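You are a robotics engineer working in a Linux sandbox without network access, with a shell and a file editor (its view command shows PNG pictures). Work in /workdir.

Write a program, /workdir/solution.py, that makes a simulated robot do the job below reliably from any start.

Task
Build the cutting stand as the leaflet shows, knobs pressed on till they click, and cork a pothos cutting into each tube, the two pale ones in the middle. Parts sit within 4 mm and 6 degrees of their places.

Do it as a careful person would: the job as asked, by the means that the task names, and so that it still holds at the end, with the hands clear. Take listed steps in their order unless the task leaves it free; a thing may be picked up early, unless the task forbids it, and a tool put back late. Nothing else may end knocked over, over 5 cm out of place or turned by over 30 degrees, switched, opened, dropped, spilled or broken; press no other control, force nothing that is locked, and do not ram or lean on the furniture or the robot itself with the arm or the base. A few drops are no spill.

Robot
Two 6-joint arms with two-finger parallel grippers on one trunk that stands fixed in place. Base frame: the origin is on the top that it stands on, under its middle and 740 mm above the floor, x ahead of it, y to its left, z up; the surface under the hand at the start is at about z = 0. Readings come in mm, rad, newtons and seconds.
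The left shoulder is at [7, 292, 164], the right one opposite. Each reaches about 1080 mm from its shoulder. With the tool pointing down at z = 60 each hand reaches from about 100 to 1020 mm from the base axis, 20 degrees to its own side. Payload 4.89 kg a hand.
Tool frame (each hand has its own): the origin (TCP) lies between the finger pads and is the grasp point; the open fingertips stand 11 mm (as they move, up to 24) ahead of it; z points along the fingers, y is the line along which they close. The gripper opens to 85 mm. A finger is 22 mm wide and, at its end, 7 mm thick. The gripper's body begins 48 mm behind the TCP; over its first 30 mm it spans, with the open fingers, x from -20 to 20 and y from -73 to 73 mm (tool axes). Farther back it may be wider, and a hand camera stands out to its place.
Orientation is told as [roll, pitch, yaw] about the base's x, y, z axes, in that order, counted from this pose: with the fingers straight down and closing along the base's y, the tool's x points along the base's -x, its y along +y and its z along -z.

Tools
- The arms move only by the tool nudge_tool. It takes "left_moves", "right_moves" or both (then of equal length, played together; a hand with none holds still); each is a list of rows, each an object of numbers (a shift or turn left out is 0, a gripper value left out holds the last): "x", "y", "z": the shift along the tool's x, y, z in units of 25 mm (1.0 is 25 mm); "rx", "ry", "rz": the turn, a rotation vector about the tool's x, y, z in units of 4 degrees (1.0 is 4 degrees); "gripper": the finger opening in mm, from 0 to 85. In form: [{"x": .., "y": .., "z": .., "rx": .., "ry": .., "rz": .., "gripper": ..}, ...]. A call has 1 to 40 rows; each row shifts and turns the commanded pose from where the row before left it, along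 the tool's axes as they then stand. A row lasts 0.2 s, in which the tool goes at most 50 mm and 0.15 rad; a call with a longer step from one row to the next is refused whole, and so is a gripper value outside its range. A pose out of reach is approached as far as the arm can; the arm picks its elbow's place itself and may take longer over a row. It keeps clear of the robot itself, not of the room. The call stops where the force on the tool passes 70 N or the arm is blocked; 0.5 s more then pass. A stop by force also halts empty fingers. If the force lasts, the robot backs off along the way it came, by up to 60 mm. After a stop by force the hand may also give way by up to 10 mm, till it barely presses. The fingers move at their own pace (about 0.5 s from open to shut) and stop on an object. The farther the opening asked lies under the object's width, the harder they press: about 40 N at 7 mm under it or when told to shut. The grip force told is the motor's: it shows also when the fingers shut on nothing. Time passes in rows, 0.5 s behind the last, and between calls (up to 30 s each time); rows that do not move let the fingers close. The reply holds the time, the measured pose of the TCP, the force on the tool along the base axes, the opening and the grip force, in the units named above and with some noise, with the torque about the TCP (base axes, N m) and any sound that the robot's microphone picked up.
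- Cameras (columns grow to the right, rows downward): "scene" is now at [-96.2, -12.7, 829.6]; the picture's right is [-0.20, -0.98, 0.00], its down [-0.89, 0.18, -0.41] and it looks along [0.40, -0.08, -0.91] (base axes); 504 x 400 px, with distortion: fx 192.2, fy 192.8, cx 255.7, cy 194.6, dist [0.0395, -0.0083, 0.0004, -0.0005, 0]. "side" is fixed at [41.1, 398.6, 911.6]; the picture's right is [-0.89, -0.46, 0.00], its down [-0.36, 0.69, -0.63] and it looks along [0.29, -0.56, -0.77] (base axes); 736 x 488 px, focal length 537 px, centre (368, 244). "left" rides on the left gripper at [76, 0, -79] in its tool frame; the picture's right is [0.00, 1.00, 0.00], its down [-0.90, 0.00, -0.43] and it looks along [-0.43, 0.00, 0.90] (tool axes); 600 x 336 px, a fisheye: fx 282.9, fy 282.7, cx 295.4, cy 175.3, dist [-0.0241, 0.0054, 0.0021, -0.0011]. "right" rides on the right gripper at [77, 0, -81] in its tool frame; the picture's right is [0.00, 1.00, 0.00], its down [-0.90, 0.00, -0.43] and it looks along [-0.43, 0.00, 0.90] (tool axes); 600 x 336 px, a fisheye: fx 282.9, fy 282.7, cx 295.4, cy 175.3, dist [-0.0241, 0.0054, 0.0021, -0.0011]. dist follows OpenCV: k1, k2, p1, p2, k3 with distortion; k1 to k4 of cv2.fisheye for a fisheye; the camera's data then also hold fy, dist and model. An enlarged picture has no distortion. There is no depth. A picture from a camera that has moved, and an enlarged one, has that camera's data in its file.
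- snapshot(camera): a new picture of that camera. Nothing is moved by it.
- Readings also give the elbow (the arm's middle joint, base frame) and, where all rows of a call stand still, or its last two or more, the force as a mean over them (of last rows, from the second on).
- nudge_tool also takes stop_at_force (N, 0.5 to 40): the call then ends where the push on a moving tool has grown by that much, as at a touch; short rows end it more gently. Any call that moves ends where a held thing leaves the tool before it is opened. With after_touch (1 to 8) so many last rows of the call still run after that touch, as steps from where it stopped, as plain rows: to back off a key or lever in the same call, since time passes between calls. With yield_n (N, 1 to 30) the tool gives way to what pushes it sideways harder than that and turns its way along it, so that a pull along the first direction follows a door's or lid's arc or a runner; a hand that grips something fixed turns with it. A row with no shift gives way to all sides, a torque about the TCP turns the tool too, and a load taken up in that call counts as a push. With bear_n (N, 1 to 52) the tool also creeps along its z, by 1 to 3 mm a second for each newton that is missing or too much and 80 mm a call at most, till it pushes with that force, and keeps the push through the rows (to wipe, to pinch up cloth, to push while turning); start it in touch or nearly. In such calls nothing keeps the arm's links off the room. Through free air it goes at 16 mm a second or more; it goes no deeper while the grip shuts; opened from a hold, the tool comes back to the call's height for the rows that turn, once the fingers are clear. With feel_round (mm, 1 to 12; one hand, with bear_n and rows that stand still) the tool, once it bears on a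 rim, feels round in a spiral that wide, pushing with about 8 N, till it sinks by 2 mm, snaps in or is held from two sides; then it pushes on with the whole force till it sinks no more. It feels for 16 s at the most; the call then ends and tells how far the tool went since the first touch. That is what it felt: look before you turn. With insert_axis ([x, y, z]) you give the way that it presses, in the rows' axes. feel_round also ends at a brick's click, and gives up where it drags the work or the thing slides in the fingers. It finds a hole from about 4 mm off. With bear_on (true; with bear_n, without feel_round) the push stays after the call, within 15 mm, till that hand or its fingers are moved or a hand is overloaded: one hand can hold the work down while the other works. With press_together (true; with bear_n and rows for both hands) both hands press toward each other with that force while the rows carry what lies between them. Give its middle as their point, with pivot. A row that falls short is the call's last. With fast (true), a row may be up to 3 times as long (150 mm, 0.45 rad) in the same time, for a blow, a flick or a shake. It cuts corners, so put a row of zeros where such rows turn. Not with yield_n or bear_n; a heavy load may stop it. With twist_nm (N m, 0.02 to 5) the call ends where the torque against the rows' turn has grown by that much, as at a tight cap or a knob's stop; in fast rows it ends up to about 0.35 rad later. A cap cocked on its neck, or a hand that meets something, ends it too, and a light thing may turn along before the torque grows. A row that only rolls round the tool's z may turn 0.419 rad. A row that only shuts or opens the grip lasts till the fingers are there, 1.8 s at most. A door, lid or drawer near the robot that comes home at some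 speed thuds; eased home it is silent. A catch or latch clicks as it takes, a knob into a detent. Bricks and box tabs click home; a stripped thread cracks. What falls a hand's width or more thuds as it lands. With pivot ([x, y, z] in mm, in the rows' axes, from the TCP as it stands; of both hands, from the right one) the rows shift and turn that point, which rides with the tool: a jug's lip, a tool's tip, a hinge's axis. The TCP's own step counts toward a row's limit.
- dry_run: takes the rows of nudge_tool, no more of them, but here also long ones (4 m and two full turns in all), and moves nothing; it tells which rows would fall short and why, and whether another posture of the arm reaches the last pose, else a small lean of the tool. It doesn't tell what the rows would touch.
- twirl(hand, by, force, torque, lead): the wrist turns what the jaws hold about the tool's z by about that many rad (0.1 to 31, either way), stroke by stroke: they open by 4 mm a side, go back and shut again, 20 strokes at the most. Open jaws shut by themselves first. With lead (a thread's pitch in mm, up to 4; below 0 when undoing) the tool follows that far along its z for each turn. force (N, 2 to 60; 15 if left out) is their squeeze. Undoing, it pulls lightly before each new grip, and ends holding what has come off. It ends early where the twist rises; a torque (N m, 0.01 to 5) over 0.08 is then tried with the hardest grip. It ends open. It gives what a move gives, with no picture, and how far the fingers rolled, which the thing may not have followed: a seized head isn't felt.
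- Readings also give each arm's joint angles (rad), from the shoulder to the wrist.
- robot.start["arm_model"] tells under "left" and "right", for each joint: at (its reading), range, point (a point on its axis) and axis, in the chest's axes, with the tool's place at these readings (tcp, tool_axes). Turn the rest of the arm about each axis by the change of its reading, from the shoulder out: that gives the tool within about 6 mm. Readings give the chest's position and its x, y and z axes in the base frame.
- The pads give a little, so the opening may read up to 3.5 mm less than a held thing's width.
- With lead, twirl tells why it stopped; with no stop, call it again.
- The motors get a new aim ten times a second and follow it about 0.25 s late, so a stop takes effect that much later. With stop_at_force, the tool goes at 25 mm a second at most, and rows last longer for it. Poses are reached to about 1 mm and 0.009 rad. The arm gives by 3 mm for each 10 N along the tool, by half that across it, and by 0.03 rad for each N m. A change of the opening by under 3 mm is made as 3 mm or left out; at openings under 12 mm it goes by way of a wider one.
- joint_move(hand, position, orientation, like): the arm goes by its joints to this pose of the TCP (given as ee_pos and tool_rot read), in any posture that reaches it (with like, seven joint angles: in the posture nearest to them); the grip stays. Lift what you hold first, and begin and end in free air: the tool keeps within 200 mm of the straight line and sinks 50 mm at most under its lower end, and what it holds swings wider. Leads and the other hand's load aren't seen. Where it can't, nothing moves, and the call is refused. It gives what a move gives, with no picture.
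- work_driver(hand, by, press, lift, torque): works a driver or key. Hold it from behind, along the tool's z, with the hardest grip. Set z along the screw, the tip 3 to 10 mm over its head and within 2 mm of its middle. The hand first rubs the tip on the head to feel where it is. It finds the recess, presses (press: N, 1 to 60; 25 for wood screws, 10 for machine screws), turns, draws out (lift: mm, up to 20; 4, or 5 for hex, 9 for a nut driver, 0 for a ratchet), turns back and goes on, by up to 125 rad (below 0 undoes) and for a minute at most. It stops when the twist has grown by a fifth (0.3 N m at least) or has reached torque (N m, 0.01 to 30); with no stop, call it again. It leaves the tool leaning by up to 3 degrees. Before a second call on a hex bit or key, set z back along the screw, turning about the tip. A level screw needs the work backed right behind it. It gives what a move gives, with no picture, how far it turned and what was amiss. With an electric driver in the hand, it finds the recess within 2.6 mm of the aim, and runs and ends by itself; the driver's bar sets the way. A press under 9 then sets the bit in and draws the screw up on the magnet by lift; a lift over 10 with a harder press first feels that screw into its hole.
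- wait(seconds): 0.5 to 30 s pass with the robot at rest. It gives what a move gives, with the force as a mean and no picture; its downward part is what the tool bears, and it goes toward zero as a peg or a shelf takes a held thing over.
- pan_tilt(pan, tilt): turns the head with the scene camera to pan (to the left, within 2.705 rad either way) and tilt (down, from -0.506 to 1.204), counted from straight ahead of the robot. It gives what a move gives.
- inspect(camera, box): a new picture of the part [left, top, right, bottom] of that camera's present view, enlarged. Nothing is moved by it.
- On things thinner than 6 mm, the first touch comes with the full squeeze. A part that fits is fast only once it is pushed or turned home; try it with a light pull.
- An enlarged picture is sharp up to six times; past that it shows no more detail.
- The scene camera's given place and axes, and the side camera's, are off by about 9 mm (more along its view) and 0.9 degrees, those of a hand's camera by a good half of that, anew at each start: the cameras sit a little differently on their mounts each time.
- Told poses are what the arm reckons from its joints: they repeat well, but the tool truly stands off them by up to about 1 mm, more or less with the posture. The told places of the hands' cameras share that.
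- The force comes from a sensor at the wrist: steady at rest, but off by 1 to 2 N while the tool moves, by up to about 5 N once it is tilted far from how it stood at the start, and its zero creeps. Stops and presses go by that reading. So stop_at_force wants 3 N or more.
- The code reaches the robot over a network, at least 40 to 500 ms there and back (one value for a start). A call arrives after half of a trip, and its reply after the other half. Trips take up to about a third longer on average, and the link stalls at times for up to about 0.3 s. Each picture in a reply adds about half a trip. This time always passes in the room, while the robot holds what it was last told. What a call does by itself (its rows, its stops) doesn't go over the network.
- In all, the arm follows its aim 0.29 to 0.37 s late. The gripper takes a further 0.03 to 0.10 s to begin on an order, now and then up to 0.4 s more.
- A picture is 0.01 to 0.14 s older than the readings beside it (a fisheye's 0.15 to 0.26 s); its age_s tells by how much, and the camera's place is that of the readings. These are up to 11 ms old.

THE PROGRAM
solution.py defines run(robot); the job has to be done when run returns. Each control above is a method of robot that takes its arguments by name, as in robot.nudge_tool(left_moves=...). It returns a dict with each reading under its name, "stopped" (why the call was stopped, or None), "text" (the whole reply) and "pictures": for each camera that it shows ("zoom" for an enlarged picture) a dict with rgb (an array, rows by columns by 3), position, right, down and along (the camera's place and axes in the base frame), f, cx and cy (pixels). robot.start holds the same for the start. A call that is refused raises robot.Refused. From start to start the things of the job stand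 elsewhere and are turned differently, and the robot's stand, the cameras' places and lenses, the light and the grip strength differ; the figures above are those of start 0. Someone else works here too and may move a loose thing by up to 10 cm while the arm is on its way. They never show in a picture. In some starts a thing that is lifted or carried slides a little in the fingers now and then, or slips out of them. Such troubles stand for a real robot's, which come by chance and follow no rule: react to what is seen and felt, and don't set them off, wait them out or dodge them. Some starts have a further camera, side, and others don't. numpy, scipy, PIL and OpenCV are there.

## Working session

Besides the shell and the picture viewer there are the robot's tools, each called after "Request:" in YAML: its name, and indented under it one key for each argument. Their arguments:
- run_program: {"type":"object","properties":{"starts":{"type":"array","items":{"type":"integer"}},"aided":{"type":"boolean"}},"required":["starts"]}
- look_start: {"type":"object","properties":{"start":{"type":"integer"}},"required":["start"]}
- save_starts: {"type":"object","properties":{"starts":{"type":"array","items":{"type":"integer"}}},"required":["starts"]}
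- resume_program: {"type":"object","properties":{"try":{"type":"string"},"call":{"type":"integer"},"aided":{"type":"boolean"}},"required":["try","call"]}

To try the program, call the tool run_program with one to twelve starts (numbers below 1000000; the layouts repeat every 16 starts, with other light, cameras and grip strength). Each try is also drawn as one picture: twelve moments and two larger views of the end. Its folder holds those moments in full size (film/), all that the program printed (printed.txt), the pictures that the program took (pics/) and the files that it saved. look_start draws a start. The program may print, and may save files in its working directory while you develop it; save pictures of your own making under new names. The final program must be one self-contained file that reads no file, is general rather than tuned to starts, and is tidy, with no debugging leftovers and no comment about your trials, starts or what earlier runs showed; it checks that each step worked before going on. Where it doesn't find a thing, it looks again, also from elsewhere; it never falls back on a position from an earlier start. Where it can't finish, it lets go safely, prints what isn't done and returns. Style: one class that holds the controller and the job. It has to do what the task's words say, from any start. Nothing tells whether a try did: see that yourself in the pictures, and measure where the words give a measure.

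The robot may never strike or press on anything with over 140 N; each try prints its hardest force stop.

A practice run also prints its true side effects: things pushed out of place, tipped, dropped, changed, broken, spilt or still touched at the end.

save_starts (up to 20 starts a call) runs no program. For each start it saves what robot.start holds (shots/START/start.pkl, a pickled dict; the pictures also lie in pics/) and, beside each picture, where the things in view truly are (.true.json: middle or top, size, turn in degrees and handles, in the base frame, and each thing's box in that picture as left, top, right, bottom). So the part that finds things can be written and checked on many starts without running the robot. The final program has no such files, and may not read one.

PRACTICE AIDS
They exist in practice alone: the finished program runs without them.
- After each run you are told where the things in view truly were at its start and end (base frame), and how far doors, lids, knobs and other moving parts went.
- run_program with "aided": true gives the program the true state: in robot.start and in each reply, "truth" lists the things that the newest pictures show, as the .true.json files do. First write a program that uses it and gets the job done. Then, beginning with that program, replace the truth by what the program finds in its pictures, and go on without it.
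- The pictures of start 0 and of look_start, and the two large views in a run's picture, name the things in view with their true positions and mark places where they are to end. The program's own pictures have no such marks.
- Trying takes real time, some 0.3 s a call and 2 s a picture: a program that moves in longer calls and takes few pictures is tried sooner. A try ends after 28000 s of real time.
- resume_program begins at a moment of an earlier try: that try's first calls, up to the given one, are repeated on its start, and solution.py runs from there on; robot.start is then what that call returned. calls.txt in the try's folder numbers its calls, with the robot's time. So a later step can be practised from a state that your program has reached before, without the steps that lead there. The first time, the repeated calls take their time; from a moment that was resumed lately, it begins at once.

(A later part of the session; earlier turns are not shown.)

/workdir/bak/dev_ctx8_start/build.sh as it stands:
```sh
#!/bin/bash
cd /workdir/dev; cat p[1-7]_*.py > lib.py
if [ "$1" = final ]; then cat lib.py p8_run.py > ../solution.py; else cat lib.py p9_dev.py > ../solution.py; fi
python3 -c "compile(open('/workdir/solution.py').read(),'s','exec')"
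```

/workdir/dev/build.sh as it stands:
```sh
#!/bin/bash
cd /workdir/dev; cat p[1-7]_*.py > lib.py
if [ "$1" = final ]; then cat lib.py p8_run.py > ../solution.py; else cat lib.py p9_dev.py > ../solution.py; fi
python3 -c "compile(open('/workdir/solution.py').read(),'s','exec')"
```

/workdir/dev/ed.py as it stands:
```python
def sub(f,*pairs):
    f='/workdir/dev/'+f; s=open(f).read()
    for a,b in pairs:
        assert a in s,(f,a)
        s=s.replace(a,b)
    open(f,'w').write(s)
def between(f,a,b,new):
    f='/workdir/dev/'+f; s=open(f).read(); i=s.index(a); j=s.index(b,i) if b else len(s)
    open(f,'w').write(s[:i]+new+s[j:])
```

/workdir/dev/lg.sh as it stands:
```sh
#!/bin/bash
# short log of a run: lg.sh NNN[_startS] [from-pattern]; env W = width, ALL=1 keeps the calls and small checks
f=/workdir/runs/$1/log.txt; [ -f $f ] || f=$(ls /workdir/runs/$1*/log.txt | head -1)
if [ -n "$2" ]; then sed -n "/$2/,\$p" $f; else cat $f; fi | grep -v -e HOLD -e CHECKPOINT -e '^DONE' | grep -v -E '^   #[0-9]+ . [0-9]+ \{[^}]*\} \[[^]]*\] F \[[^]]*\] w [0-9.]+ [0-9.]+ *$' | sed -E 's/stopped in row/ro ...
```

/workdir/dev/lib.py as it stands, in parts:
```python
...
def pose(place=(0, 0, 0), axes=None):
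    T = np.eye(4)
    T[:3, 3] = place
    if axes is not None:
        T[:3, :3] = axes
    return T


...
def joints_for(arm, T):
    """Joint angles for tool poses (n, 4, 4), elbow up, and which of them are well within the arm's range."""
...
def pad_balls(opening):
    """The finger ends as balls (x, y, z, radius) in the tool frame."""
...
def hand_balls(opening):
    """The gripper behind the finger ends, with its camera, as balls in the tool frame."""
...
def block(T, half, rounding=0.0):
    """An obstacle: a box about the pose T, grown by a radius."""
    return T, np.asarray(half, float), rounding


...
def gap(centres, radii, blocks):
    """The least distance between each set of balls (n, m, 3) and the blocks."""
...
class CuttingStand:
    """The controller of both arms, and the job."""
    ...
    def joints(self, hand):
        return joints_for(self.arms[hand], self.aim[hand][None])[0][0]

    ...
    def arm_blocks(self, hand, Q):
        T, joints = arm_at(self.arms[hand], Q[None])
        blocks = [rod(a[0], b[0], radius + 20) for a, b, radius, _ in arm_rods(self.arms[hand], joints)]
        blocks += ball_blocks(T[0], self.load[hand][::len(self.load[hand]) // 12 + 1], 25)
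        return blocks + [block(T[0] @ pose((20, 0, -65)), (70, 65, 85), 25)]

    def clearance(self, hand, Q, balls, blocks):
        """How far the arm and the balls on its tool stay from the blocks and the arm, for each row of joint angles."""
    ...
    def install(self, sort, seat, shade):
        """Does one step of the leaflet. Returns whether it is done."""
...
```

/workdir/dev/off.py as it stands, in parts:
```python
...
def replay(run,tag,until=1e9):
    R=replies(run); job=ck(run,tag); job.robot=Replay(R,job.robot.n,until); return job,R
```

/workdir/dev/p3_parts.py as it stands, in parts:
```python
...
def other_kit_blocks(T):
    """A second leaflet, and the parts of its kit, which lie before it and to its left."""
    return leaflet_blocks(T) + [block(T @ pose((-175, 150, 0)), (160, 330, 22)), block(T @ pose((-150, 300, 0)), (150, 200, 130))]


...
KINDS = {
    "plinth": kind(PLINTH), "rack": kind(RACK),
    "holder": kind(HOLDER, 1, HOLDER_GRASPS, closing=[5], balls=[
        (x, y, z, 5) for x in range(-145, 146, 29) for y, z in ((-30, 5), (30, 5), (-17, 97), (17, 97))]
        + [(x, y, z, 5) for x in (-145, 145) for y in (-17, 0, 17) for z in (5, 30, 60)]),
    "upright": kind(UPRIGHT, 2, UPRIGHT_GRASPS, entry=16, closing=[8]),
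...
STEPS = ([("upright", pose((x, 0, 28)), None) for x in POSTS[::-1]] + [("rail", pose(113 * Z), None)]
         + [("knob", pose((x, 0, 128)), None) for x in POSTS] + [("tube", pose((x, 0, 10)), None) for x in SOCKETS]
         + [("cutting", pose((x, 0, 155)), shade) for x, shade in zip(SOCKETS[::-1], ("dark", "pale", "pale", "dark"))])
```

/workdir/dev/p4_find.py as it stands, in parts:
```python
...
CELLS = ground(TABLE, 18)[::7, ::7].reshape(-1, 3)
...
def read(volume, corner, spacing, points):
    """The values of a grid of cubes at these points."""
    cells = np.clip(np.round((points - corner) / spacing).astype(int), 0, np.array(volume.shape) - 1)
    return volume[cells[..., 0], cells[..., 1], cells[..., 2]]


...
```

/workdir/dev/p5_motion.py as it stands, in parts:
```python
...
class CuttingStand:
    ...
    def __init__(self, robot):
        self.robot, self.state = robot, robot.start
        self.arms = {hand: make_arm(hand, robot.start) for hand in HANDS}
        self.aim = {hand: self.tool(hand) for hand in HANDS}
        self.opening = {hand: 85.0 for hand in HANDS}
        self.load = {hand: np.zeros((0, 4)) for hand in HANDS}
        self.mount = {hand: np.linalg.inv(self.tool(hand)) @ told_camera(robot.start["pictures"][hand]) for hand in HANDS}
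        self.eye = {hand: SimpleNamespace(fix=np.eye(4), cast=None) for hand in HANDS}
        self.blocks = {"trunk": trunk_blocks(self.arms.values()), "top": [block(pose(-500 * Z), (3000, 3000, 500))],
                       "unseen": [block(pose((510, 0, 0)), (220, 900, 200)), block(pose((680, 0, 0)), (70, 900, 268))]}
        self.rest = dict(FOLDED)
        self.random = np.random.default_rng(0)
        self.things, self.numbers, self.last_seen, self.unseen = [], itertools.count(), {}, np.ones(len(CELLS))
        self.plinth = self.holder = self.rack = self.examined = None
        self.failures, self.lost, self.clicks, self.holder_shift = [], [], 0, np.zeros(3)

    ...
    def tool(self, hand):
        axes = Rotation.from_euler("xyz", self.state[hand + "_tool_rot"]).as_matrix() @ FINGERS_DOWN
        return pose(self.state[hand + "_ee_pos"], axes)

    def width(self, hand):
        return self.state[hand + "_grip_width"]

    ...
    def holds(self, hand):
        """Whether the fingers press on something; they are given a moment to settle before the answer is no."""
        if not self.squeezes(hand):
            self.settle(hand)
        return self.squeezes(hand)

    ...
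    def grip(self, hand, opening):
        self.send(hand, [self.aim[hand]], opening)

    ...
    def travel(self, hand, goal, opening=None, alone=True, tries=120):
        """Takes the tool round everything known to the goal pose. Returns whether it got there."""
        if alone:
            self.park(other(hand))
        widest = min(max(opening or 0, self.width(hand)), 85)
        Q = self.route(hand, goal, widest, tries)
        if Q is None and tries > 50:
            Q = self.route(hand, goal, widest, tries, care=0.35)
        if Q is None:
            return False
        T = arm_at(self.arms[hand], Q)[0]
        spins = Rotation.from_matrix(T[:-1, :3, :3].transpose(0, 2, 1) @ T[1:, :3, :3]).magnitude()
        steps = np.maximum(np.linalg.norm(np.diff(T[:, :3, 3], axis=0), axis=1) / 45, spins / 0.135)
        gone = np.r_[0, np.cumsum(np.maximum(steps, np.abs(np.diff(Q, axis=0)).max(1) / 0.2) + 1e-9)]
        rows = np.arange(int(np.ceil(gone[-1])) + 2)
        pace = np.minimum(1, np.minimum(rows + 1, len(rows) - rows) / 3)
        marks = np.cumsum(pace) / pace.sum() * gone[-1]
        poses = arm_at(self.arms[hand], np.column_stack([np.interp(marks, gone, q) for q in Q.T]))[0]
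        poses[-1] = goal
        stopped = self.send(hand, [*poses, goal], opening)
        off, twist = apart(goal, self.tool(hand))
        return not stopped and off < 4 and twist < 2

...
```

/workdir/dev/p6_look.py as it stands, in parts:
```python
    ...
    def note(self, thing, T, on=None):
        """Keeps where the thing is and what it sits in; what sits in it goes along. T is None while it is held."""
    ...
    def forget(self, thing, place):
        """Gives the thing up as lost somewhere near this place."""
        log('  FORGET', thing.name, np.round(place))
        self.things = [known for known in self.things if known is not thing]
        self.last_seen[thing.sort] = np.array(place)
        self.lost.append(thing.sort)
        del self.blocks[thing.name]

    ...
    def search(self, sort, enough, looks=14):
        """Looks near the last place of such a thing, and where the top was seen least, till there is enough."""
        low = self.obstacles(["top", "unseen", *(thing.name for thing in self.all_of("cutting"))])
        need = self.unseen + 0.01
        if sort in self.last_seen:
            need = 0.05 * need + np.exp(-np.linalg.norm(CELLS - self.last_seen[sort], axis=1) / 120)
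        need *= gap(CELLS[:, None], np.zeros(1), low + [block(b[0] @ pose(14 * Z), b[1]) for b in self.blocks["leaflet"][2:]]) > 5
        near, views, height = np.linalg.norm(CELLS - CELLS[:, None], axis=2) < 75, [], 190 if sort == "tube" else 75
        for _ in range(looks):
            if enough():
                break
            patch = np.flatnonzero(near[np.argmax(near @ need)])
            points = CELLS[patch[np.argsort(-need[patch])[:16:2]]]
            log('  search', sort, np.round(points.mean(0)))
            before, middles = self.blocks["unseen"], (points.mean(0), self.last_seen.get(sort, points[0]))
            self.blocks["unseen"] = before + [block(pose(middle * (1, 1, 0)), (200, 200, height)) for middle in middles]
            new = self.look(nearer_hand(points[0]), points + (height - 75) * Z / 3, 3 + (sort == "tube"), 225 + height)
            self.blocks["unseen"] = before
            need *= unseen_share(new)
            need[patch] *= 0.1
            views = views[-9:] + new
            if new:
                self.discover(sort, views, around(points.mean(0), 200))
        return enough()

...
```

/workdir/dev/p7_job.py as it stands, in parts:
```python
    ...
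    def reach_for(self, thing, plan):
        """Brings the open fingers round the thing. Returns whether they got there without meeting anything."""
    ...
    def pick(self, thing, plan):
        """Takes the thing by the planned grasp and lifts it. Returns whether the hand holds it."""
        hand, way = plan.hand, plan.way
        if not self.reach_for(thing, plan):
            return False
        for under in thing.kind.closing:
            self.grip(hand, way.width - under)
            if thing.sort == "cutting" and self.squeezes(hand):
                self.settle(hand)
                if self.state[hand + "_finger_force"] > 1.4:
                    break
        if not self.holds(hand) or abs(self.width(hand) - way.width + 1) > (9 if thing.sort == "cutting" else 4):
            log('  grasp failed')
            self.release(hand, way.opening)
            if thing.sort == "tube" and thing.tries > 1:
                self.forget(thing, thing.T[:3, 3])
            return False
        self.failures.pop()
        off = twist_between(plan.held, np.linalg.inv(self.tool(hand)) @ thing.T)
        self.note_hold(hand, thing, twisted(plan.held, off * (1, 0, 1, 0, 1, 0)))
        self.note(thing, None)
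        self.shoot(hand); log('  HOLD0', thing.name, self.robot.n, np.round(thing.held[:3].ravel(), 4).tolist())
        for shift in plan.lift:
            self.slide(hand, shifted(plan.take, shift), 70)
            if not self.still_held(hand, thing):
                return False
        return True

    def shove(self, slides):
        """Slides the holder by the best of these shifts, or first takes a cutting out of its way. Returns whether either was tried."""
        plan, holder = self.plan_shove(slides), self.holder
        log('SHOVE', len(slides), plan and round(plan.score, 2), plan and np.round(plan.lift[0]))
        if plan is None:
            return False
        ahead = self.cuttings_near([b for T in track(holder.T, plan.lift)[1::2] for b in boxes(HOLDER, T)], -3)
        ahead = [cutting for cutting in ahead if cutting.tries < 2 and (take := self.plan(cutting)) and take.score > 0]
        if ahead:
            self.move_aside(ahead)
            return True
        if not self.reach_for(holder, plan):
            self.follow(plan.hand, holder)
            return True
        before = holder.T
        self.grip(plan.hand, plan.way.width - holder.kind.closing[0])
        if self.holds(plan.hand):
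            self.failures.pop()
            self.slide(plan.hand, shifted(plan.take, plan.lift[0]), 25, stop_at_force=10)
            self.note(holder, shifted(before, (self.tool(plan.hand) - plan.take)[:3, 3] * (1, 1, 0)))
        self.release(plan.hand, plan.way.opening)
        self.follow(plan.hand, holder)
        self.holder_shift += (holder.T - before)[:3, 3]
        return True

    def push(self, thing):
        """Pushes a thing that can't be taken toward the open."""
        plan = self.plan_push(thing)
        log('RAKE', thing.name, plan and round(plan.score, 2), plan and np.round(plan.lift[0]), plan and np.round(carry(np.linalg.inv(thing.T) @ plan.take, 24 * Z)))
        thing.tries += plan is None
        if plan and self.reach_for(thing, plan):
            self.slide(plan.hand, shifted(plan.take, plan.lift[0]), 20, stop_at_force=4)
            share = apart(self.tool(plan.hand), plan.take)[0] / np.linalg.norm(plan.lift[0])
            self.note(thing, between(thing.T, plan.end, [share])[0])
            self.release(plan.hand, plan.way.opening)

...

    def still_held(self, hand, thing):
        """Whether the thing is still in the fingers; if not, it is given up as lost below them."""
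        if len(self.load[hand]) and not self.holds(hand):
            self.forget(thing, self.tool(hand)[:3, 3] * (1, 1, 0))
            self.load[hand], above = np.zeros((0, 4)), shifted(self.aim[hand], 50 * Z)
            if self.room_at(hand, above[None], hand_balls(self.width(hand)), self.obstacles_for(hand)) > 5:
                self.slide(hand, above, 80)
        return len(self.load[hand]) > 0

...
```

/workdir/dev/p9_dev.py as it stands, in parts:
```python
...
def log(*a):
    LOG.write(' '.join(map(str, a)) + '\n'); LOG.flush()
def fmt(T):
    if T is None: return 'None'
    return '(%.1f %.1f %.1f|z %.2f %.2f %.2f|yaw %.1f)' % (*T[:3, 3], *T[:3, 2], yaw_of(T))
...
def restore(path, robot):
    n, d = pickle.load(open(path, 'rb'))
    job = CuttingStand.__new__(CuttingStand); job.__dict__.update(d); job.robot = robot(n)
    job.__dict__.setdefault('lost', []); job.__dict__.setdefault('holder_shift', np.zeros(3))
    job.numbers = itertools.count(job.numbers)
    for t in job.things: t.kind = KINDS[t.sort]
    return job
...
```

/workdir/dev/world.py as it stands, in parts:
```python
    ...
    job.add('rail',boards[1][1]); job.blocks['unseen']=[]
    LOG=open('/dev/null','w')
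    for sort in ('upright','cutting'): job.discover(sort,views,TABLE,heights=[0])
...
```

View /workdir/v/a.png

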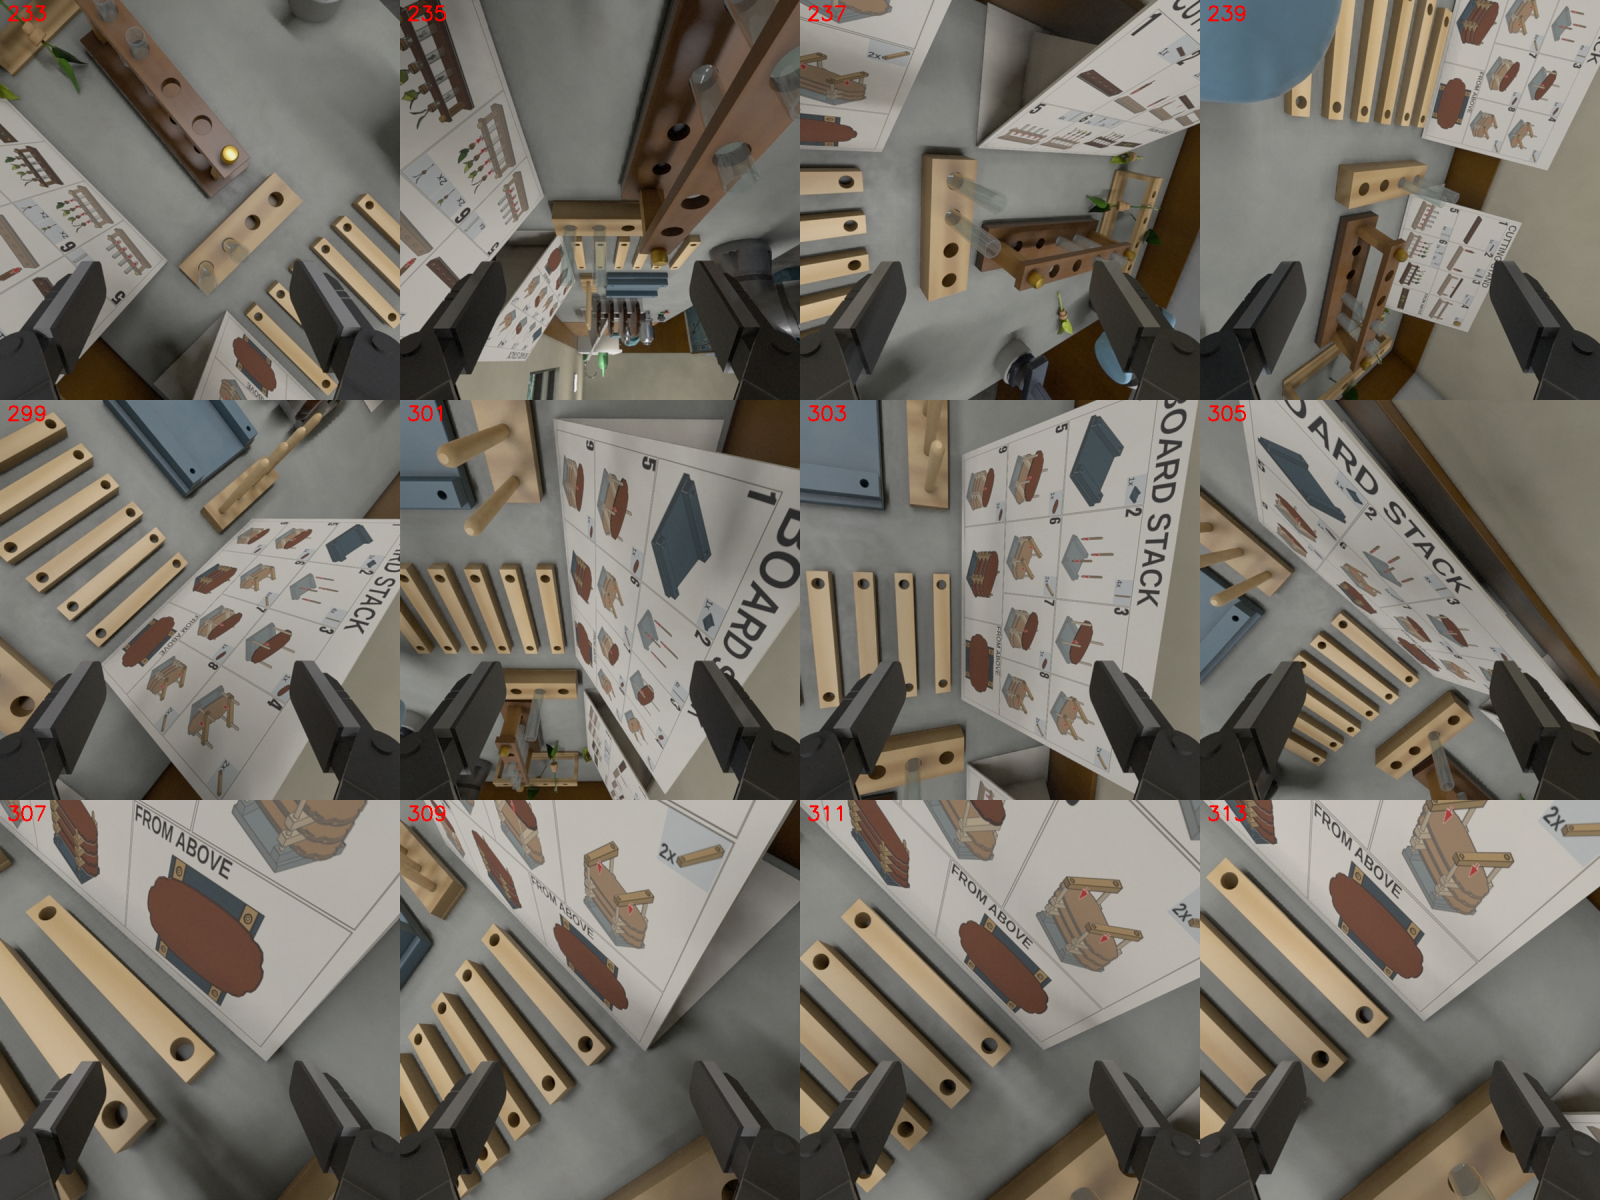

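```bash
cd /workdir; cat > /tmp/e.py <<'E'
exec(open('/workdir/dev/ed.py').read())
sub('p7_job.py',
('''        self.note(thing, None)
''','''        origin = thing.T
        self.note(thing, None)
'''),
('''            if not self.still_held(hand, thing):
                return False
        return True
''','''            if not self.still_held(hand, thing, origin):
                return False
        return True
'''),
('''    def still_held(self, hand, thing):
        """Whether the thing is still in the fingers; if not, it is given up as lost below them."""
        if len(self.load[hand]) and not self.holds(hand):
            self.forget(thing, self.tool(hand)[:3, 3] * (1, 1, 0))
''','''    def still_held(self, hand, thing, origin=None):
        """Whether the thing is still in the fingers; if not, it is taken to be back at its origin, or lost below them."""
        if len(self.load[hand]) and not self.holds(hand):
            if origin is None:
                self.forget(thing, self.tool(hand)[:3, 3] * (1, 1, 0))
            else:
                log('  SLIP', thing.name)
                self.note(thing, origin)
'''),
('''        thing.tries += plan is None
        if plan and self.reach_for(thing, plan):
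''','''        if plan is None:
            thing.tries += 2
            if thing.tries > 5:
                self.forget(thing, thing.T[:3, 3])
        elif self.reach_for(thing, plan):
'''))
sub('p6_look.py',
('self.last_seen[thing.sort] = np.array(place)','self.last_seen[thing.sort] = [np.array(place), *self.last_seen[thing.sort][:2]]'),
('''        need = self.unseen + 0.01
        if sort in self.last_seen:
            need = 0.05 * need + np.exp(-np.linalg.norm(CELLS - self.last_seen[sort], axis=1) / 120)
        need *= gap(CELLS[:, None], np.zeros(1), low + [block(b[0] @ pose(14 * Z), b[1]) for b in self.blocks["leaflet"][2:]]) > 5
''','''        need = self.unseen + 0.01 + sum(100 * np.exp(-np.linalg.norm(CELLS - place, axis=1) / 120) for place in self.last_seen[sort])
        need *= gap(CELLS[:, None] - np.outer((0, 16), Z), np.zeros(2), low) > 5
'''),
('(points.mean(0), self.last_seen.get(sort, points[0]))','(points.mean(0), *self.last_seen[sort])'))
sub('p5_motion.py',('self.things, self.numbers, self.last_seen, self.unseen = [], itertools.count(), {}, np.ones(len(CELLS))',
'self.things, self.numbers, self.unseen = [], itertools.count(), np.ones(len(CELLS))\n        self.last_seen, self.lost = {sort: [] for sort in KINDS}, []'),
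('self.failures, self.lost, self.clicks, self.holder_shift = [], [], 0,','self.failures, self.clicks, self.holder_shift = [], 0,'))
sub('p3_parts.py',('pose((-175, 150, 0)), (160, 330, 22)','pose((-165, 150, 0)), (170, 330, 22)'))
sub('p9_dev.py',("    job.numbers = itertools","    job.last_seen = {k: v if isinstance(v := job.last_seen.get(k, []), list) else [v] for k in KINDS}\n    job.numbers = itertools"))
E
python3 /tmp/e.py; dev/build.sh; for s in 1 3 8; do echo == $s; W=130 dev/lg.sh 033_start$s | grep -v -E '^ \*|discover|examine|seated|holder first|reach (upright|rail)|^ #.*w 2.7' | sed -E 's/\[\(0.*//' ; done
```

```text
== 1
ASIDE c13 None
SHOVE 3 -1.22 [ 18. -30. 0.]
 reach holder 0 left w 44 66 tilt 0 (352.7 -320.8 110.1|z 0.00 0.00 -1.00) score -1.22 [ 18. -30. 0.]
 follow holder 0 (370.5 -350.8 0.0|z 0.00 0.00 1.00) 0.94 [1.5 0. ]
ASIDE c13 -1.29
SHOVE 0 None None
 reach c13 left w 27 49 tilt 120 (292.1 -261.0 30.1|z 0.60 -0.10 -0.79) score -1.29 [ 0. 0. 60.]
 #97 l 1 {} [290.9, -260.3, 29.8] F [0.2, 3.9, -1.0] w 24.3 3.3 row 1 (left hand): the held thing left the tool; 
 set down c13 (120.0 -110.0 17.0|z 0.00 0.99 0.12)
STEP 0
 follow plinth 2 (358.0 -60.3 0.0|z 0.00 0.00 1.00) 0.99 [1.1 0. ]
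 see hold 3 0.76 [ 3.1 0.4 2.9 -1.1 0.7 -0.7] 
STEP 1
ASIDE upright 8 1.44
ASIDE c14 0.74
 reach c14 right w 27 49 tilt 105 (568.5 -302.2 27.2|z -0.25 0.27 -0.93) score 0.74 [ 0. 0. 60.]
 set down c14 (570.0 -440.0 17.0|z 0.70 0.70 0.12)
ASIDE upright 8 1.33
 set down upright 8 (480.0 250.0 9.0|z -0.00 -1.00 0.00)
STEP 9
 reach c14 right w 27 49 tilt 68 (578.8 -434.2 28.3|z -0.20 -0.19 -0.96) score 3.65 [ 0. 0. 60.]
 #366 r 1 {} [579.5, -434.0, 28.2] F [0.1, -0.4, 0.4] w 24.8 3.9 row 1 (right hand): the held thing left the tool; 
 see hold 3 0.85 [ 0. -0. -0.1 -0. -0.1 0. ] 
STEP 10
 reach c15 right w 27 49 tilt 68 (481.2 -333.9 123.0|z -0.16 -0.91 -0.37) score 1.61 [ 0. 0. 106.]
 #395 r 1 {} [483.1, -332.5, 122.0] F [0.5, -2.4, -2.6] w 24.8 1.4 row 1 (right hand): the held thing left the tool; 
 see hold 3 0.82 [-0.1 0.1 0.3 -0.1 -0.1 0.2] 
STEP 11
ASIDE c12 None
SHOVE 26 3.39 [32. 56. 0.]
 reach holder 0 right w 44 66 tilt 0 (370.5 -350.8 110.1|z 0.00 0.00 -1.00) score 3.39 [32. 56. 0.]
 follow holder 0 (402.7 -295.7 0.0|z 0.00 0.00 1.00) 0.99 [0.4 0.2]
 reach c12 left w 27 49 tilt 68 (206.9 -389.5 27.2|z 0.16 -0.25 -0.95) score 2.59 [ 0. 0. 60.]
 no way to the grasp
 reach c12 left w 27 49 tilt 68 (207.1 -389.7 26.9|z 0.16 -0.26 -0.95) score 1.9 [ 0. 0. 60.]
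 no way to the grasp
 reach c12 left w 27 49 tilt 68 (207.1 -389.8 26.9|z 0.16 -0.26 -0.95) score 1.62 [ 0. 0. 60.]
 no way to the grasp
 reach c12 left w 27 49 tilt 80 (205.3 -387.0 30.5|z 0.05 -0.09 -0.99) score 1.14 [ 0. 0. 60.]
 no way to the grasp
 reach c12 left w 27 49 tilt 68 (206.9 -389.2 29.4|z 0.16 -0.26 -0.95) score 0.93 [ 0. 0. 60.]
 no way to the grasp
 reach c12 left w 27 49 tilt 68 (206.4 -389.1 29.1|z 0.16 -0.25 -0.95) score 0.3 [ 0. 0. 60.]
 no way to the grasp
 reach c12 left w 27 49 tilt 68 (206.6 -389.1 28.9|z 0.16 -0.25 -0.95) score -0.05 [ 0. 0. 60.]
 no way to the grasp
 reach c12 left w 27 49 tilt 80 (205.1 -386.8 30.7|z 0.05 -0.08 -1.00) score -0.22 [ 0. 0. 60.]
 no way to the grasp
 reach c12 left w 27 49 tilt 68 (207.1 -390.0 27.2|z 0.16 -0.26 -0.95) score -0.87 [ 0. 0. 60.]
 no way to the grasp
 reach c12 left w 27 49 tilt 68 (206.8 -389.2 29.5|z 0.16 -0.25 -0.95) score -1.05 [ 0. 0. 60.]
 no way to the grasp
 reach c12 left w 27 49 tilt 80 (205.3 -387.1 30.4|z 0.05 -0.08 -1.00) score -1.6 [ 0. 0. 60.]
 no way to the grasp
 reach c12 left w 27 36.0 tilt 68 (203.1 -383.3 31.0|z 0.16 -0.26 -0.95) score -1.76 [ 0. 0. 60.]
 no way to the grasp
 reach c12 left w 27 49 tilt 80 (208.9 -384.5 30.3|z -0.16 -0.22 -0.96) score -0.32 [ 0. 0. 60.]
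 #527 l 1 {} [208.9, -385.0, 30.2] F [-1.0, 0.5, -0.3] w 24.0 1.8 row 1 (left hand): the held thing left the tool; 
 see hold 3 0.82 [ 0.1 0.5 -0.5 0.1 0.7 -0.4] 
STEP 12
 reach c13 right w 27 49 tilt 68 (126.7 -98.0 27.3|z -0.01 -0.28 -0.96) score 3.51 [ 0. 0. 60.]
 see hold 3 0.53 [-0. 0.9 0.1 -0.2 -0.2 0.4] 
SHOVE 3 2.64 [-50. -25. -0.]
 reach holder 0 right w 44 66 tilt 0 (474.7 -295.2 110.1|z 0.00 0.00 -1.00) score 2.64 [-50. -25. -0.]
 follow holder 0 (353.0 -321.1 0.0|z 0.00 0.00 1.00) 0.95 [0.9 0.1]
real 1557
== 3
ASIDE c14 1.9
 reach c14 left w 27 49 tilt 90 (115.6 -123.2 28.0|z -0.14 -0.01 -0.99) score 1.9 [ 0. 0. 60.]
 set down c14 (120.0 -80.0 17.0|z -0.00 -0.99 0.12)
STEP 0
STEP 1
ASIDE upright 9 1.64
 set down upright 9 (450.0 220.0 9.0|z -0.00 -1.00 0.00)
STEP 9
 reach c14 left w 27 49 tilt 62 (120.0 -91.7 27.9|z -0.00 0.34 -0.94) score 3.88 [ 0. 0. 60.]
 see hold 3 0.83 [-0.1 -1. 0.2 0.1 -0.4 -0.1] 
STEP 10
 reach c12 right w 27 49 tilt 68 (413.0 -349.6 27.0|z 0.23 0.15 -0.96) score 3.68 [ 0. 0. 60.]
 see hold 3 0.79 [-0.3 -0.4 0.6 0.1 -0.5 -0.3] 
STEP 11
 reach c15 right w 27 49 tilt 68 (306.7 -209.2 123.0|z 0.71 -0.59 -0.37) score 1.37 [ 0. 0. 106.]
 see hold 3 0.82 [-0.1 -0.2 0.3 0.1 -0.2 -0.2] 
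STEP 12
ASIDE c13 None
RAKE c13 1.06 [28. 96. 0.] [ 1. -33. 27.]
 reach c13 right w 3 3 tilt 102 (104.5 -262.8 36.7|z -0.17 -0.59 -0.79) score 1.06 [28. 96. 0.]
ASIDE c13 None
RAKE c13 1.77 [23. 97. 0.] [ 1. -33. 27.]
 reach c13 left w 3 3 tilt 102 (108.4 -246.8 35.8|z -0.14 -0.60 -0.79) score 1.77 [23. 97. 0.]
 reach c13 right w 27 49 tilt 80 (123.7 -134.3 30.3|z 0.17 -0.20 -0.97) score 2.22 [ 0. 0. 60.]
 see hold 3 0.59 [ 0.1 -0. 0.5 -0. 0.3 -0.2] 
real 1080
== 8
ASIDE c15 None
RAKE c15 -1.74 [ 14. -43. 0.] [-6. 38. 75.]
 reach c15 right w 3 3 tilt 90 (94.1 -179.7 35.1|z 0.11 -0.32 -0.94) score -1.74 [ 14. -43. 0.]
ASIDE c15 -0.52
SHOVE 0 None None
RAKE c15 0.61 [-53. 27. 0.] [ 1. -45. -48.]
 reach c15 left w 3 3 tilt 107 (252.7 -218.5 41.2|z -0.15 -0.30 -0.94) score 0.61 [-53. 27. 0.]
ASIDE c15 0.79
 reach c15 left w 27 36.0 tilt 90 (163.4 -212.2 34.2|z -0.01 -0.01 -1.00) score 0.79 [ 0. 0. 60.]
 set down c15 (120.0 70.0 17.0|z 0.00 0.99 0.12)
ASIDE c13 1.69
 reach c13 right w 27 49 tilt 90 (205.8 -145.3 45.6|z 0.18 0.03 -0.98) score 1.69 [ 0. 0. 60.]
 set down c13 (390.0 -440.0 17.0|z 0.99 0.00 0.12)
ASIDE c12 None
SHOVE 0 None None
RAKE c12 -1.24 [-17. 24. 0.] [ 6. 11. -64.]
 reach c12 right w 3 3 tilt 116 (549.5 -291.8 31.4|z -0.36 0.50 -0.79) score -1.24 [-17. 24. 0.]
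ASIDE c14 None
SHOVE 0 None None
RAKE c14 -2.23 [ 27. -10. 0.] [ 5. -11. -64.]
 reach c14 left w 3 3 tilt 68 (150.7 -245.4 30.6|z -0.21 -0.58 -0.79) score -2.23 [ 27. -10. 0.]
ASIDE c12 None
RAKE c12 -1.05 [ 4. -100. 0.] [-10. 0. 112.]
 reach c12 left w 3 3 tilt 63 (513.6 -90.2 39.8|z 0.01 -0.34 -0.94) score -1.05 [ 4. -100. 0.]
STEP 0
STEP 1
 follow plinth 2 (379.4 -82.3 0.0|z 0.00 0.00 1.00) 0.94 [0.1 0.1]
 see hold 3 0.77 [-1. -0.2 6.4 0.2 0.6 0.2] 
 see hold 3 0.79 [-0.1 0. -0. -0.2 -0. -0.1] 
STEP 9
 reach c13 right w 27 49 tilt 62 (404.0 -450.5 28.9|z -0.32 0.06 -0.94) score 3.86 [ 0. 0. 60.]
 see hold 3 0.78 [ 0.3 0.6 -0.5 -0.6 1.7 1.1] 
STEP 10
 reach c15 right w 27 49 tilt 78 (122.2 77.8 27.9|z -0.00 -0.10 -1.00) score 3.61 [ 0. 0. 60.]
 see hold 3 0.78 [-0. 0.7 0.2 -0.2 0.1 0.7] 
STEP 11
 reach c12 right w 27 36.0 tilt 68 (514.5 -257.8 31.9|z 0.27 -0.28 -0.92) score 1.18 [ 0. 0. 60.]
 see hold 3 0.78 [-0.3 -0.3 0.7 0. -0.8 -0.1] 
STEP 12
 reach c14 right w 27 49 tilt 62 (225.1 -249.5 31.9|z -0.27 -0.36 -0.89) score 2.18 [ 0. 0. 60.]
 see hold 3 0.74 [ 0.2 -0.3 -0.3 -0.1 0.1 0.2] 
real 1312
```

```bash
cd /workdir; cat > /tmp/t.py <<'E'
exec(open('/workdir/dev/dbg.py').read())
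LOG=open('/dev/null','w')
job,R=replay('033_start1','s9')
class Got(Exception): pass
orig=CuttingStand.route
def route(s,hand,goal,opening,tries,care=1.0):
    Q=orig(s,hand,goal,opening,tries,care)
    if Q is None and tries>50 and care<1: s.fail=(hand,goal,opening); raise Got
    return Q
CuttingStand.route=route
try: job.install(*STEPS[10]); job.install(*STEPS[11])
except Got: print('got',job.robot.n)
except End as e: print('end',e.args[:3],job.robot.n)
hand,goal,opening=job.fail; job.robot=SimpleNamespace(n=job.robot.n)
pickle.dump({k:v for k,v in job.__dict__.items() if k!='numbers'},open('/tmp/j.pkl','wb'))
print(hand,fmt(goal),opening,job.rest, job.joints('right'), job.joints('left'), joints_for(job.arms[hand],goal[None]))
balls=np.vstack([pad_balls(85),hand_balls(85)])
Q=joints_for(job.arms[hand],goal[None])[0]
for op in (85,49):
  balls=np.vstack([pad_balls(op),hand_balls(op)])
  for k,b in {**job.blocks,'other':job.arm_blocks('right',job.joints('right'))}.items():
    if b and (c:=job.clearance(hand,Q,balls,b)[0])<25: print(op,k,round(c,1))
E
python3 /tmp/t.py
```

```text
got 514
left (195.1 -370.5 78.7|z 0.16 -0.26 -0.95|yaw 121.9) 84.8 {'left': array([-0.5       , -0.45      ,  1.25      ,  0.8       ,  1.57079633,
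        0.        ]), 'right': array([ 0.3       , -0.45      ,  1.25      ,  0.8       ,  1.57079633,
        0.        ])} [ 3.00000000e-01 -4.50000000e-01  1.25000000e+00  8.00000000e-01
  1.57079633e+00 -2.22044605e-16] [1.18342182 1.02923389 0.63162978 1.60122466 1.46529114 1.98749928] (array([[1.25559481, 0.74383368, 1.35284638, 2.39476501, 1.64292791,
        0.23040429]]), array([ True]))
85 trunk 0.2
85 holder 0 5.7
85 other -3.0
49 trunk 4.2
49 holder 0 18.0
49 other 1.3
```

```bash
cd /workdir; cat > /tmp/e.py <<'E'
exec(open('/workdir/dev/ed.py').read())
sub('p5_motion.py',
('''        widest = min(max(opening or 0, self.width(hand)), 85)
''','''        if opening is not None and opening < self.width(hand) - 5:
            self.grip(hand, opening)
        widest = min(max(opening or 0, self.width(hand)), 85)
'''))
E
python3 /tmp/e.py; dev/build.sh; python3 dev/lint.py | tail -4
```

```text
unknown attrs set()
unused methods/attrs {'work'}
unused globals ['load_views', 'Rec', 'sys', 'restore', 'run', 'json', 'go_on', 'os']
long lines 23 lines 2353
```

Request:
run_program:
  starts: [12,29,30,20]
  aided: true

```text
start 12: the program ran to its end; ended at 1321 s after 480 calls; force stops 0; side effects: none; picture: runs/034_start12/film.png
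truly, at the start (base frame, mm): stand plinth middle [345.0, -43.0, 14.0], turned -95.0 degrees; wooden upright middle [468.0, 42.0, 9.0], turned 96.0 degrees; wooden upright middle [469.0, -172.0, 9.0], turned -64.0 degrees; tube rail middle [234.0, -68.0, 8.0], turned -90.0 degrees; glass tube middle [330.0, 212.0, 79.0], turned 90.0 degrees; glass tube middle [386.0, 212.0, 79.0], turned 90.0 degrees; glass tube middle [442.0, 212.0, 79.0], turned 90.0 degrees; glass tube middle [498.0, 211.0, 79.0], turned 90.0 degrees; dark pothos cutting middle [424.0, -253.0, 62.0], turned -161.0 degrees; pale pothos cutting middle [75.0, -183.0, 19.0], turned -28.0 degrees; pale pothos cutting middle [541.0, -330.0, 19.0], turned -152.0 degrees; dark pothos cutting middle [345.0, -394.0, 69.0], turned -97.0 degrees; brass knob middle [64.0, 207.0, 12.0], turned 18.0 degrees; brass knob middle [158.0, 91.0, 12.0], turned -15.0 degrees; board stack leaflet middle [628.0, 510.0, 133.0], turned -90.0 degrees; cutting stand leaflet middle [639.0, -53.0, 133.0], turned -90.0 degrees
truly, at the end (base frame, mm): stand plinth middle [345.0, -43.0, 14.0], turned -95.0 degrees; wooden upright middle [359.0, 111.0, 76.0], turned 85.0 degrees; wooden upright middle [332.0, -198.0, 76.0], turned -95.0 degrees; tube rail middle [345.0, -44.0, 121.0], turned -95.0 degrees; glass tube middle [337.0, -142.0, 83.0], turned 55.0 degrees; glass tube middle [342.0, -77.0, 83.0], turned 55.0 degrees; glass tube middle [348.0, -11.0, 83.0], turned 55.0 degrees; glass tube middle [354.0, 56.0, 83.0], turned 70.0 degrees; dark pothos cutting middle [337.0, -142.0, 159.0], turned -155.0 degrees; pale pothos cutting middle [341.0, -11.0, 154.0], turned 179.0 degrees; pale pothos cutting middle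 [337.0, -78.0, 154.0], turned 178.0 degrees; dark pothos cutting middle [353.0, 56.0, 159.0], turned -53.0 degrees; brass knob middle [359.0, 111.0, 140.0], turned 41.0 degrees; brass knob middle [332.0, -198.0, 140.0], turned -21.0 degrees

start 29: the program ran to its end; ended at 1270 s after 492 calls; force stops 0; side effects: none; picture: runs/034_start29/film.png
truly, at the start (base frame, mm): stand plinth middle [372.0, -70.0, 14.0], turned -92.0 degrees; wooden upright middle [475.0, 84.0, 9.0], turned 100.0 degrees; wooden upright middle [477.0, -167.0, 9.0], turned -84.0 degrees; tube rail middle [155.0, -49.0, 8.0], turned -93.0 degrees; glass tube middle [291.0, 235.0, 79.0], turned 81.0 degrees; glass tube middle [346.0, 226.0, 79.0], turned 81.0 degrees; glass tube middle [402.0, 218.0, 79.0], turned 81.0 degrees; glass tube middle [457.0, 210.0, 79.0], turned 81.0 degrees; dark pothos cutting middle [278.0, -260.0, 14.0], turned 1.0 degrees; pale pothos cutting middle [299.0, -220.0, 12.0], turned -157.0 degrees; pale pothos cutting middle [533.0, -478.0, 12.0], turned 140.0 degrees; dark pothos cutting middle [297.0, -124.0, 28.0], turned -140.0 degrees; brass knob middle [110.0, 194.0, 12.0], turned -125.0 degrees; brass knob middle [193.0, 187.0, 12.0], turned -117.0 degrees; board stack leaflet middle [628.0, 510.0, 133.0], turned -90.0 degrees; cutting stand leaflet middle [627.0, -45.0, 133.0], turned -89.0 degrees
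truly, at the end (base frame, mm): stand plinth middle [372.0, -70.0, 14.0], turned -92.0 degrees; wooden upright middle [367.0, -225.0, 76.0], turned -92.0 degrees; wooden upright middle [378.0, 85.0, 76.0], turned 88.0 degrees; tube rail middle [373.0, -70.0, 121.0], turned -92.0 degrees; glass tube middle [375.0, 29.0, 83.0], turned 58.0 degrees; glass tube middle [374.0, -36.0, 83.0], turned 58.0 degrees; glass tube middle [372.0, -103.0, 83.0], turned 58.0 degrees; glass tube middle [369.0, -169.0, 83.0], turned 58.0 degrees; dark pothos cutting middle [372.0, -169.0, 172.0], turned -87.0 degrees; pale pothos cutting middle [374.0, -107.0, 154.0], turned -64.0 degrees; pale pothos cutting middle [376.0, -41.0, 154.0], turned -64.0 degrees; dark pothos cutting middle [375.0, 29.0, 159.0], turned -87.0 degrees; brass knob middle [367.0, -225.0, 140.0], turned -157.0 degrees; brass knob middle [378.0, 85.0, 140.0], turned -106.0 degrees

start 30: the program ran to its end; ended at 1225 s after 508 calls; force stops 0; side effects: none; picture: runs/034_start30/film.png
truly, at the start (base frame, mm): stand plinth middle [304.0, 103.0, 14.0], turned 89.0 degrees; wooden upright middle [417.0, 169.0, 9.0], turned 89.0 degrees; wooden upright middle [409.0, -46.0, 9.0], turned -139.0 degrees; tube rail middle [136.0, 94.0, 8.0], turned -81.0 degrees; glass tube middle [252.0, 343.0, 79.0], turned 105.0 degrees; glass tube middle [306.0, 358.0, 79.0], turned 105.0 degrees; glass tube middle [360.0, 372.0, 79.0], turned 105.0 degrees; glass tube middle [414.0, 386.0, 79.0], turned 105.0 degrees; dark pothos cutting middle [189.0, -20.0, 32.0], turned 122.0 degrees; pale pothos cutting middle [175.0, -267.0, 11.0], turned 78.0 degrees; pale pothos cutting middle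 [420.0, -157.0, 9.0], turned 83.0 degrees; dark pothos cutting middle [271.0, -310.0, 14.0], turned -85.0 degrees; brass knob middle [146.0, 309.0, 12.0], turned -103.0 degrees; brass knob middle [-60.0, 310.0, 12.0], turned -149.0 degrees; cutting stand leaflet middle [569.0, 54.0, 133.0], turned -85.0 degrees; spacer batten middle [389.0, 580.0, 10.0], turned -180.0 degrees
truly, at the end (base frame, mm): stand plinth middle [304.0, 103.0, 14.0], turned 89.0 degrees; wooden upright middle [302.0, -51.0, 76.0], turned -91.0 degrees; wooden upright middle [305.0, 258.0, 76.0], turned 89.0 degrees; tube rail middle [303.0, 103.0, 121.0], turned -91.0 degrees; glass tube middle [302.0, 4.0, 83.0], turned 44.0 degrees; glass tube middle [303.0, 71.0, 83.0], turned 44.0 degrees; glass tube middle [303.0, 136.0, 83.0], turned 59.0 degrees; glass tube middle [304.0, 203.0, 83.0], turned 74.0 degrees; dark pothos cutting middle [305.0, 202.0, 159.0], turned -157.0 degrees; pale pothos cutting middle [306.0, 140.0, 166.0], turned 40.0 degrees; pale pothos cutting middle [309.0, 70.0, 154.0], turned -18.0 degrees; dark pothos cutting middle [302.0, 4.0, 159.0], turned 118.0 degrees; brass knob middle [305.0, 258.0, 140.0], turned -103.0 degrees; brass knob middle [302.0, -51.0, 140.0], turned -105.0 degrees

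start 20: the program ran to its end; ended at 1651 s after 643 calls; force stops 0; side effects: none; picture: runs/034_start20/film.png
truly, at the start (base frame, mm): stand plinth middle [346.0, 52.0, 14.0], turned -94.0 degrees; wooden upright middle [457.0, 191.0, 9.0], turned 96.0 degrees; wooden upright middle [471.0, -41.0, 9.0], turned -92.0 degrees; tube rail middle [229.0, 9.0, 8.0], turned -89.0 degrees; glass tube middle [266.0, 348.0, 79.0], turned 88.0 degrees; glass tube middle [322.0, 347.0, 79.0], turned 88.0 degrees; glass tube middle [378.0, 345.0, 79.0], turned 88.0 degrees; glass tube middle [434.0, 343.0, 79.0], turned 88.0 degrees; dark pothos cutting middle [153.0, -123.0, 14.0], turned -133.0 degrees; pale pothos cutting middle [114.0, 23.0, 33.0], turned 48.0 degrees; pale pothos cutting middle [626.0, -215.0, 12.0], turned -6.0 degrees; dark pothos cutting middle [357.0, -277.0, 21.0], turned -151.0 degrees; brass knob middle [88.0, 195.0, 12.0], turned 147.0 degrees; board stack leaflet middle [628.0, 610.0, 133.0], turned -90.0 degrees; spacer batten middle [496.0, 530.0, 10.0], turned -180.0 degrees; spacer batten middle [439.0, 530.0, 10.0], turned -180.0 degrees
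truly, at the end (base frame, mm): stand plinth middle [346.0, 52.0, 14.0], turned -94.0 degrees; wooden upright middle [336.0, -103.0, 76.0], turned -94.0 degrees; wooden upright middle [356.0, 206.0, 76.0], turned 86.0 degrees; tube rail middle [345.0, 52.0, 121.0], turned -93.0 degrees; glass tube middle [351.0, 151.0, 83.0], turned 48.0 degrees; glass tube middle [348.0, 85.0, 83.0], turned 42.0 degrees; glass tube middle [343.0, 19.0, 83.0], turned 42.0 degrees; glass tube middle [339.0, -46.0, 83.0], turned 27.0 degrees; dark pothos cutting middle [351.0, 150.0, 159.0], turned 138.0 degrees; pale pothos cutting middle [351.0, 82.0, 154.0], turned -45.0 degrees; pale pothos cutting middle [345.0, 23.0, 154.0], turned 70.0 degrees; dark pothos cutting middle [340.0, -46.0, 159.0], turned -127.0 degrees; brass knob middle [356.0, 206.0, 140.0], turned -42.0 degrees; brass knob middle [336.0, -103.0, 140.0], turned 159.0 degrees
```

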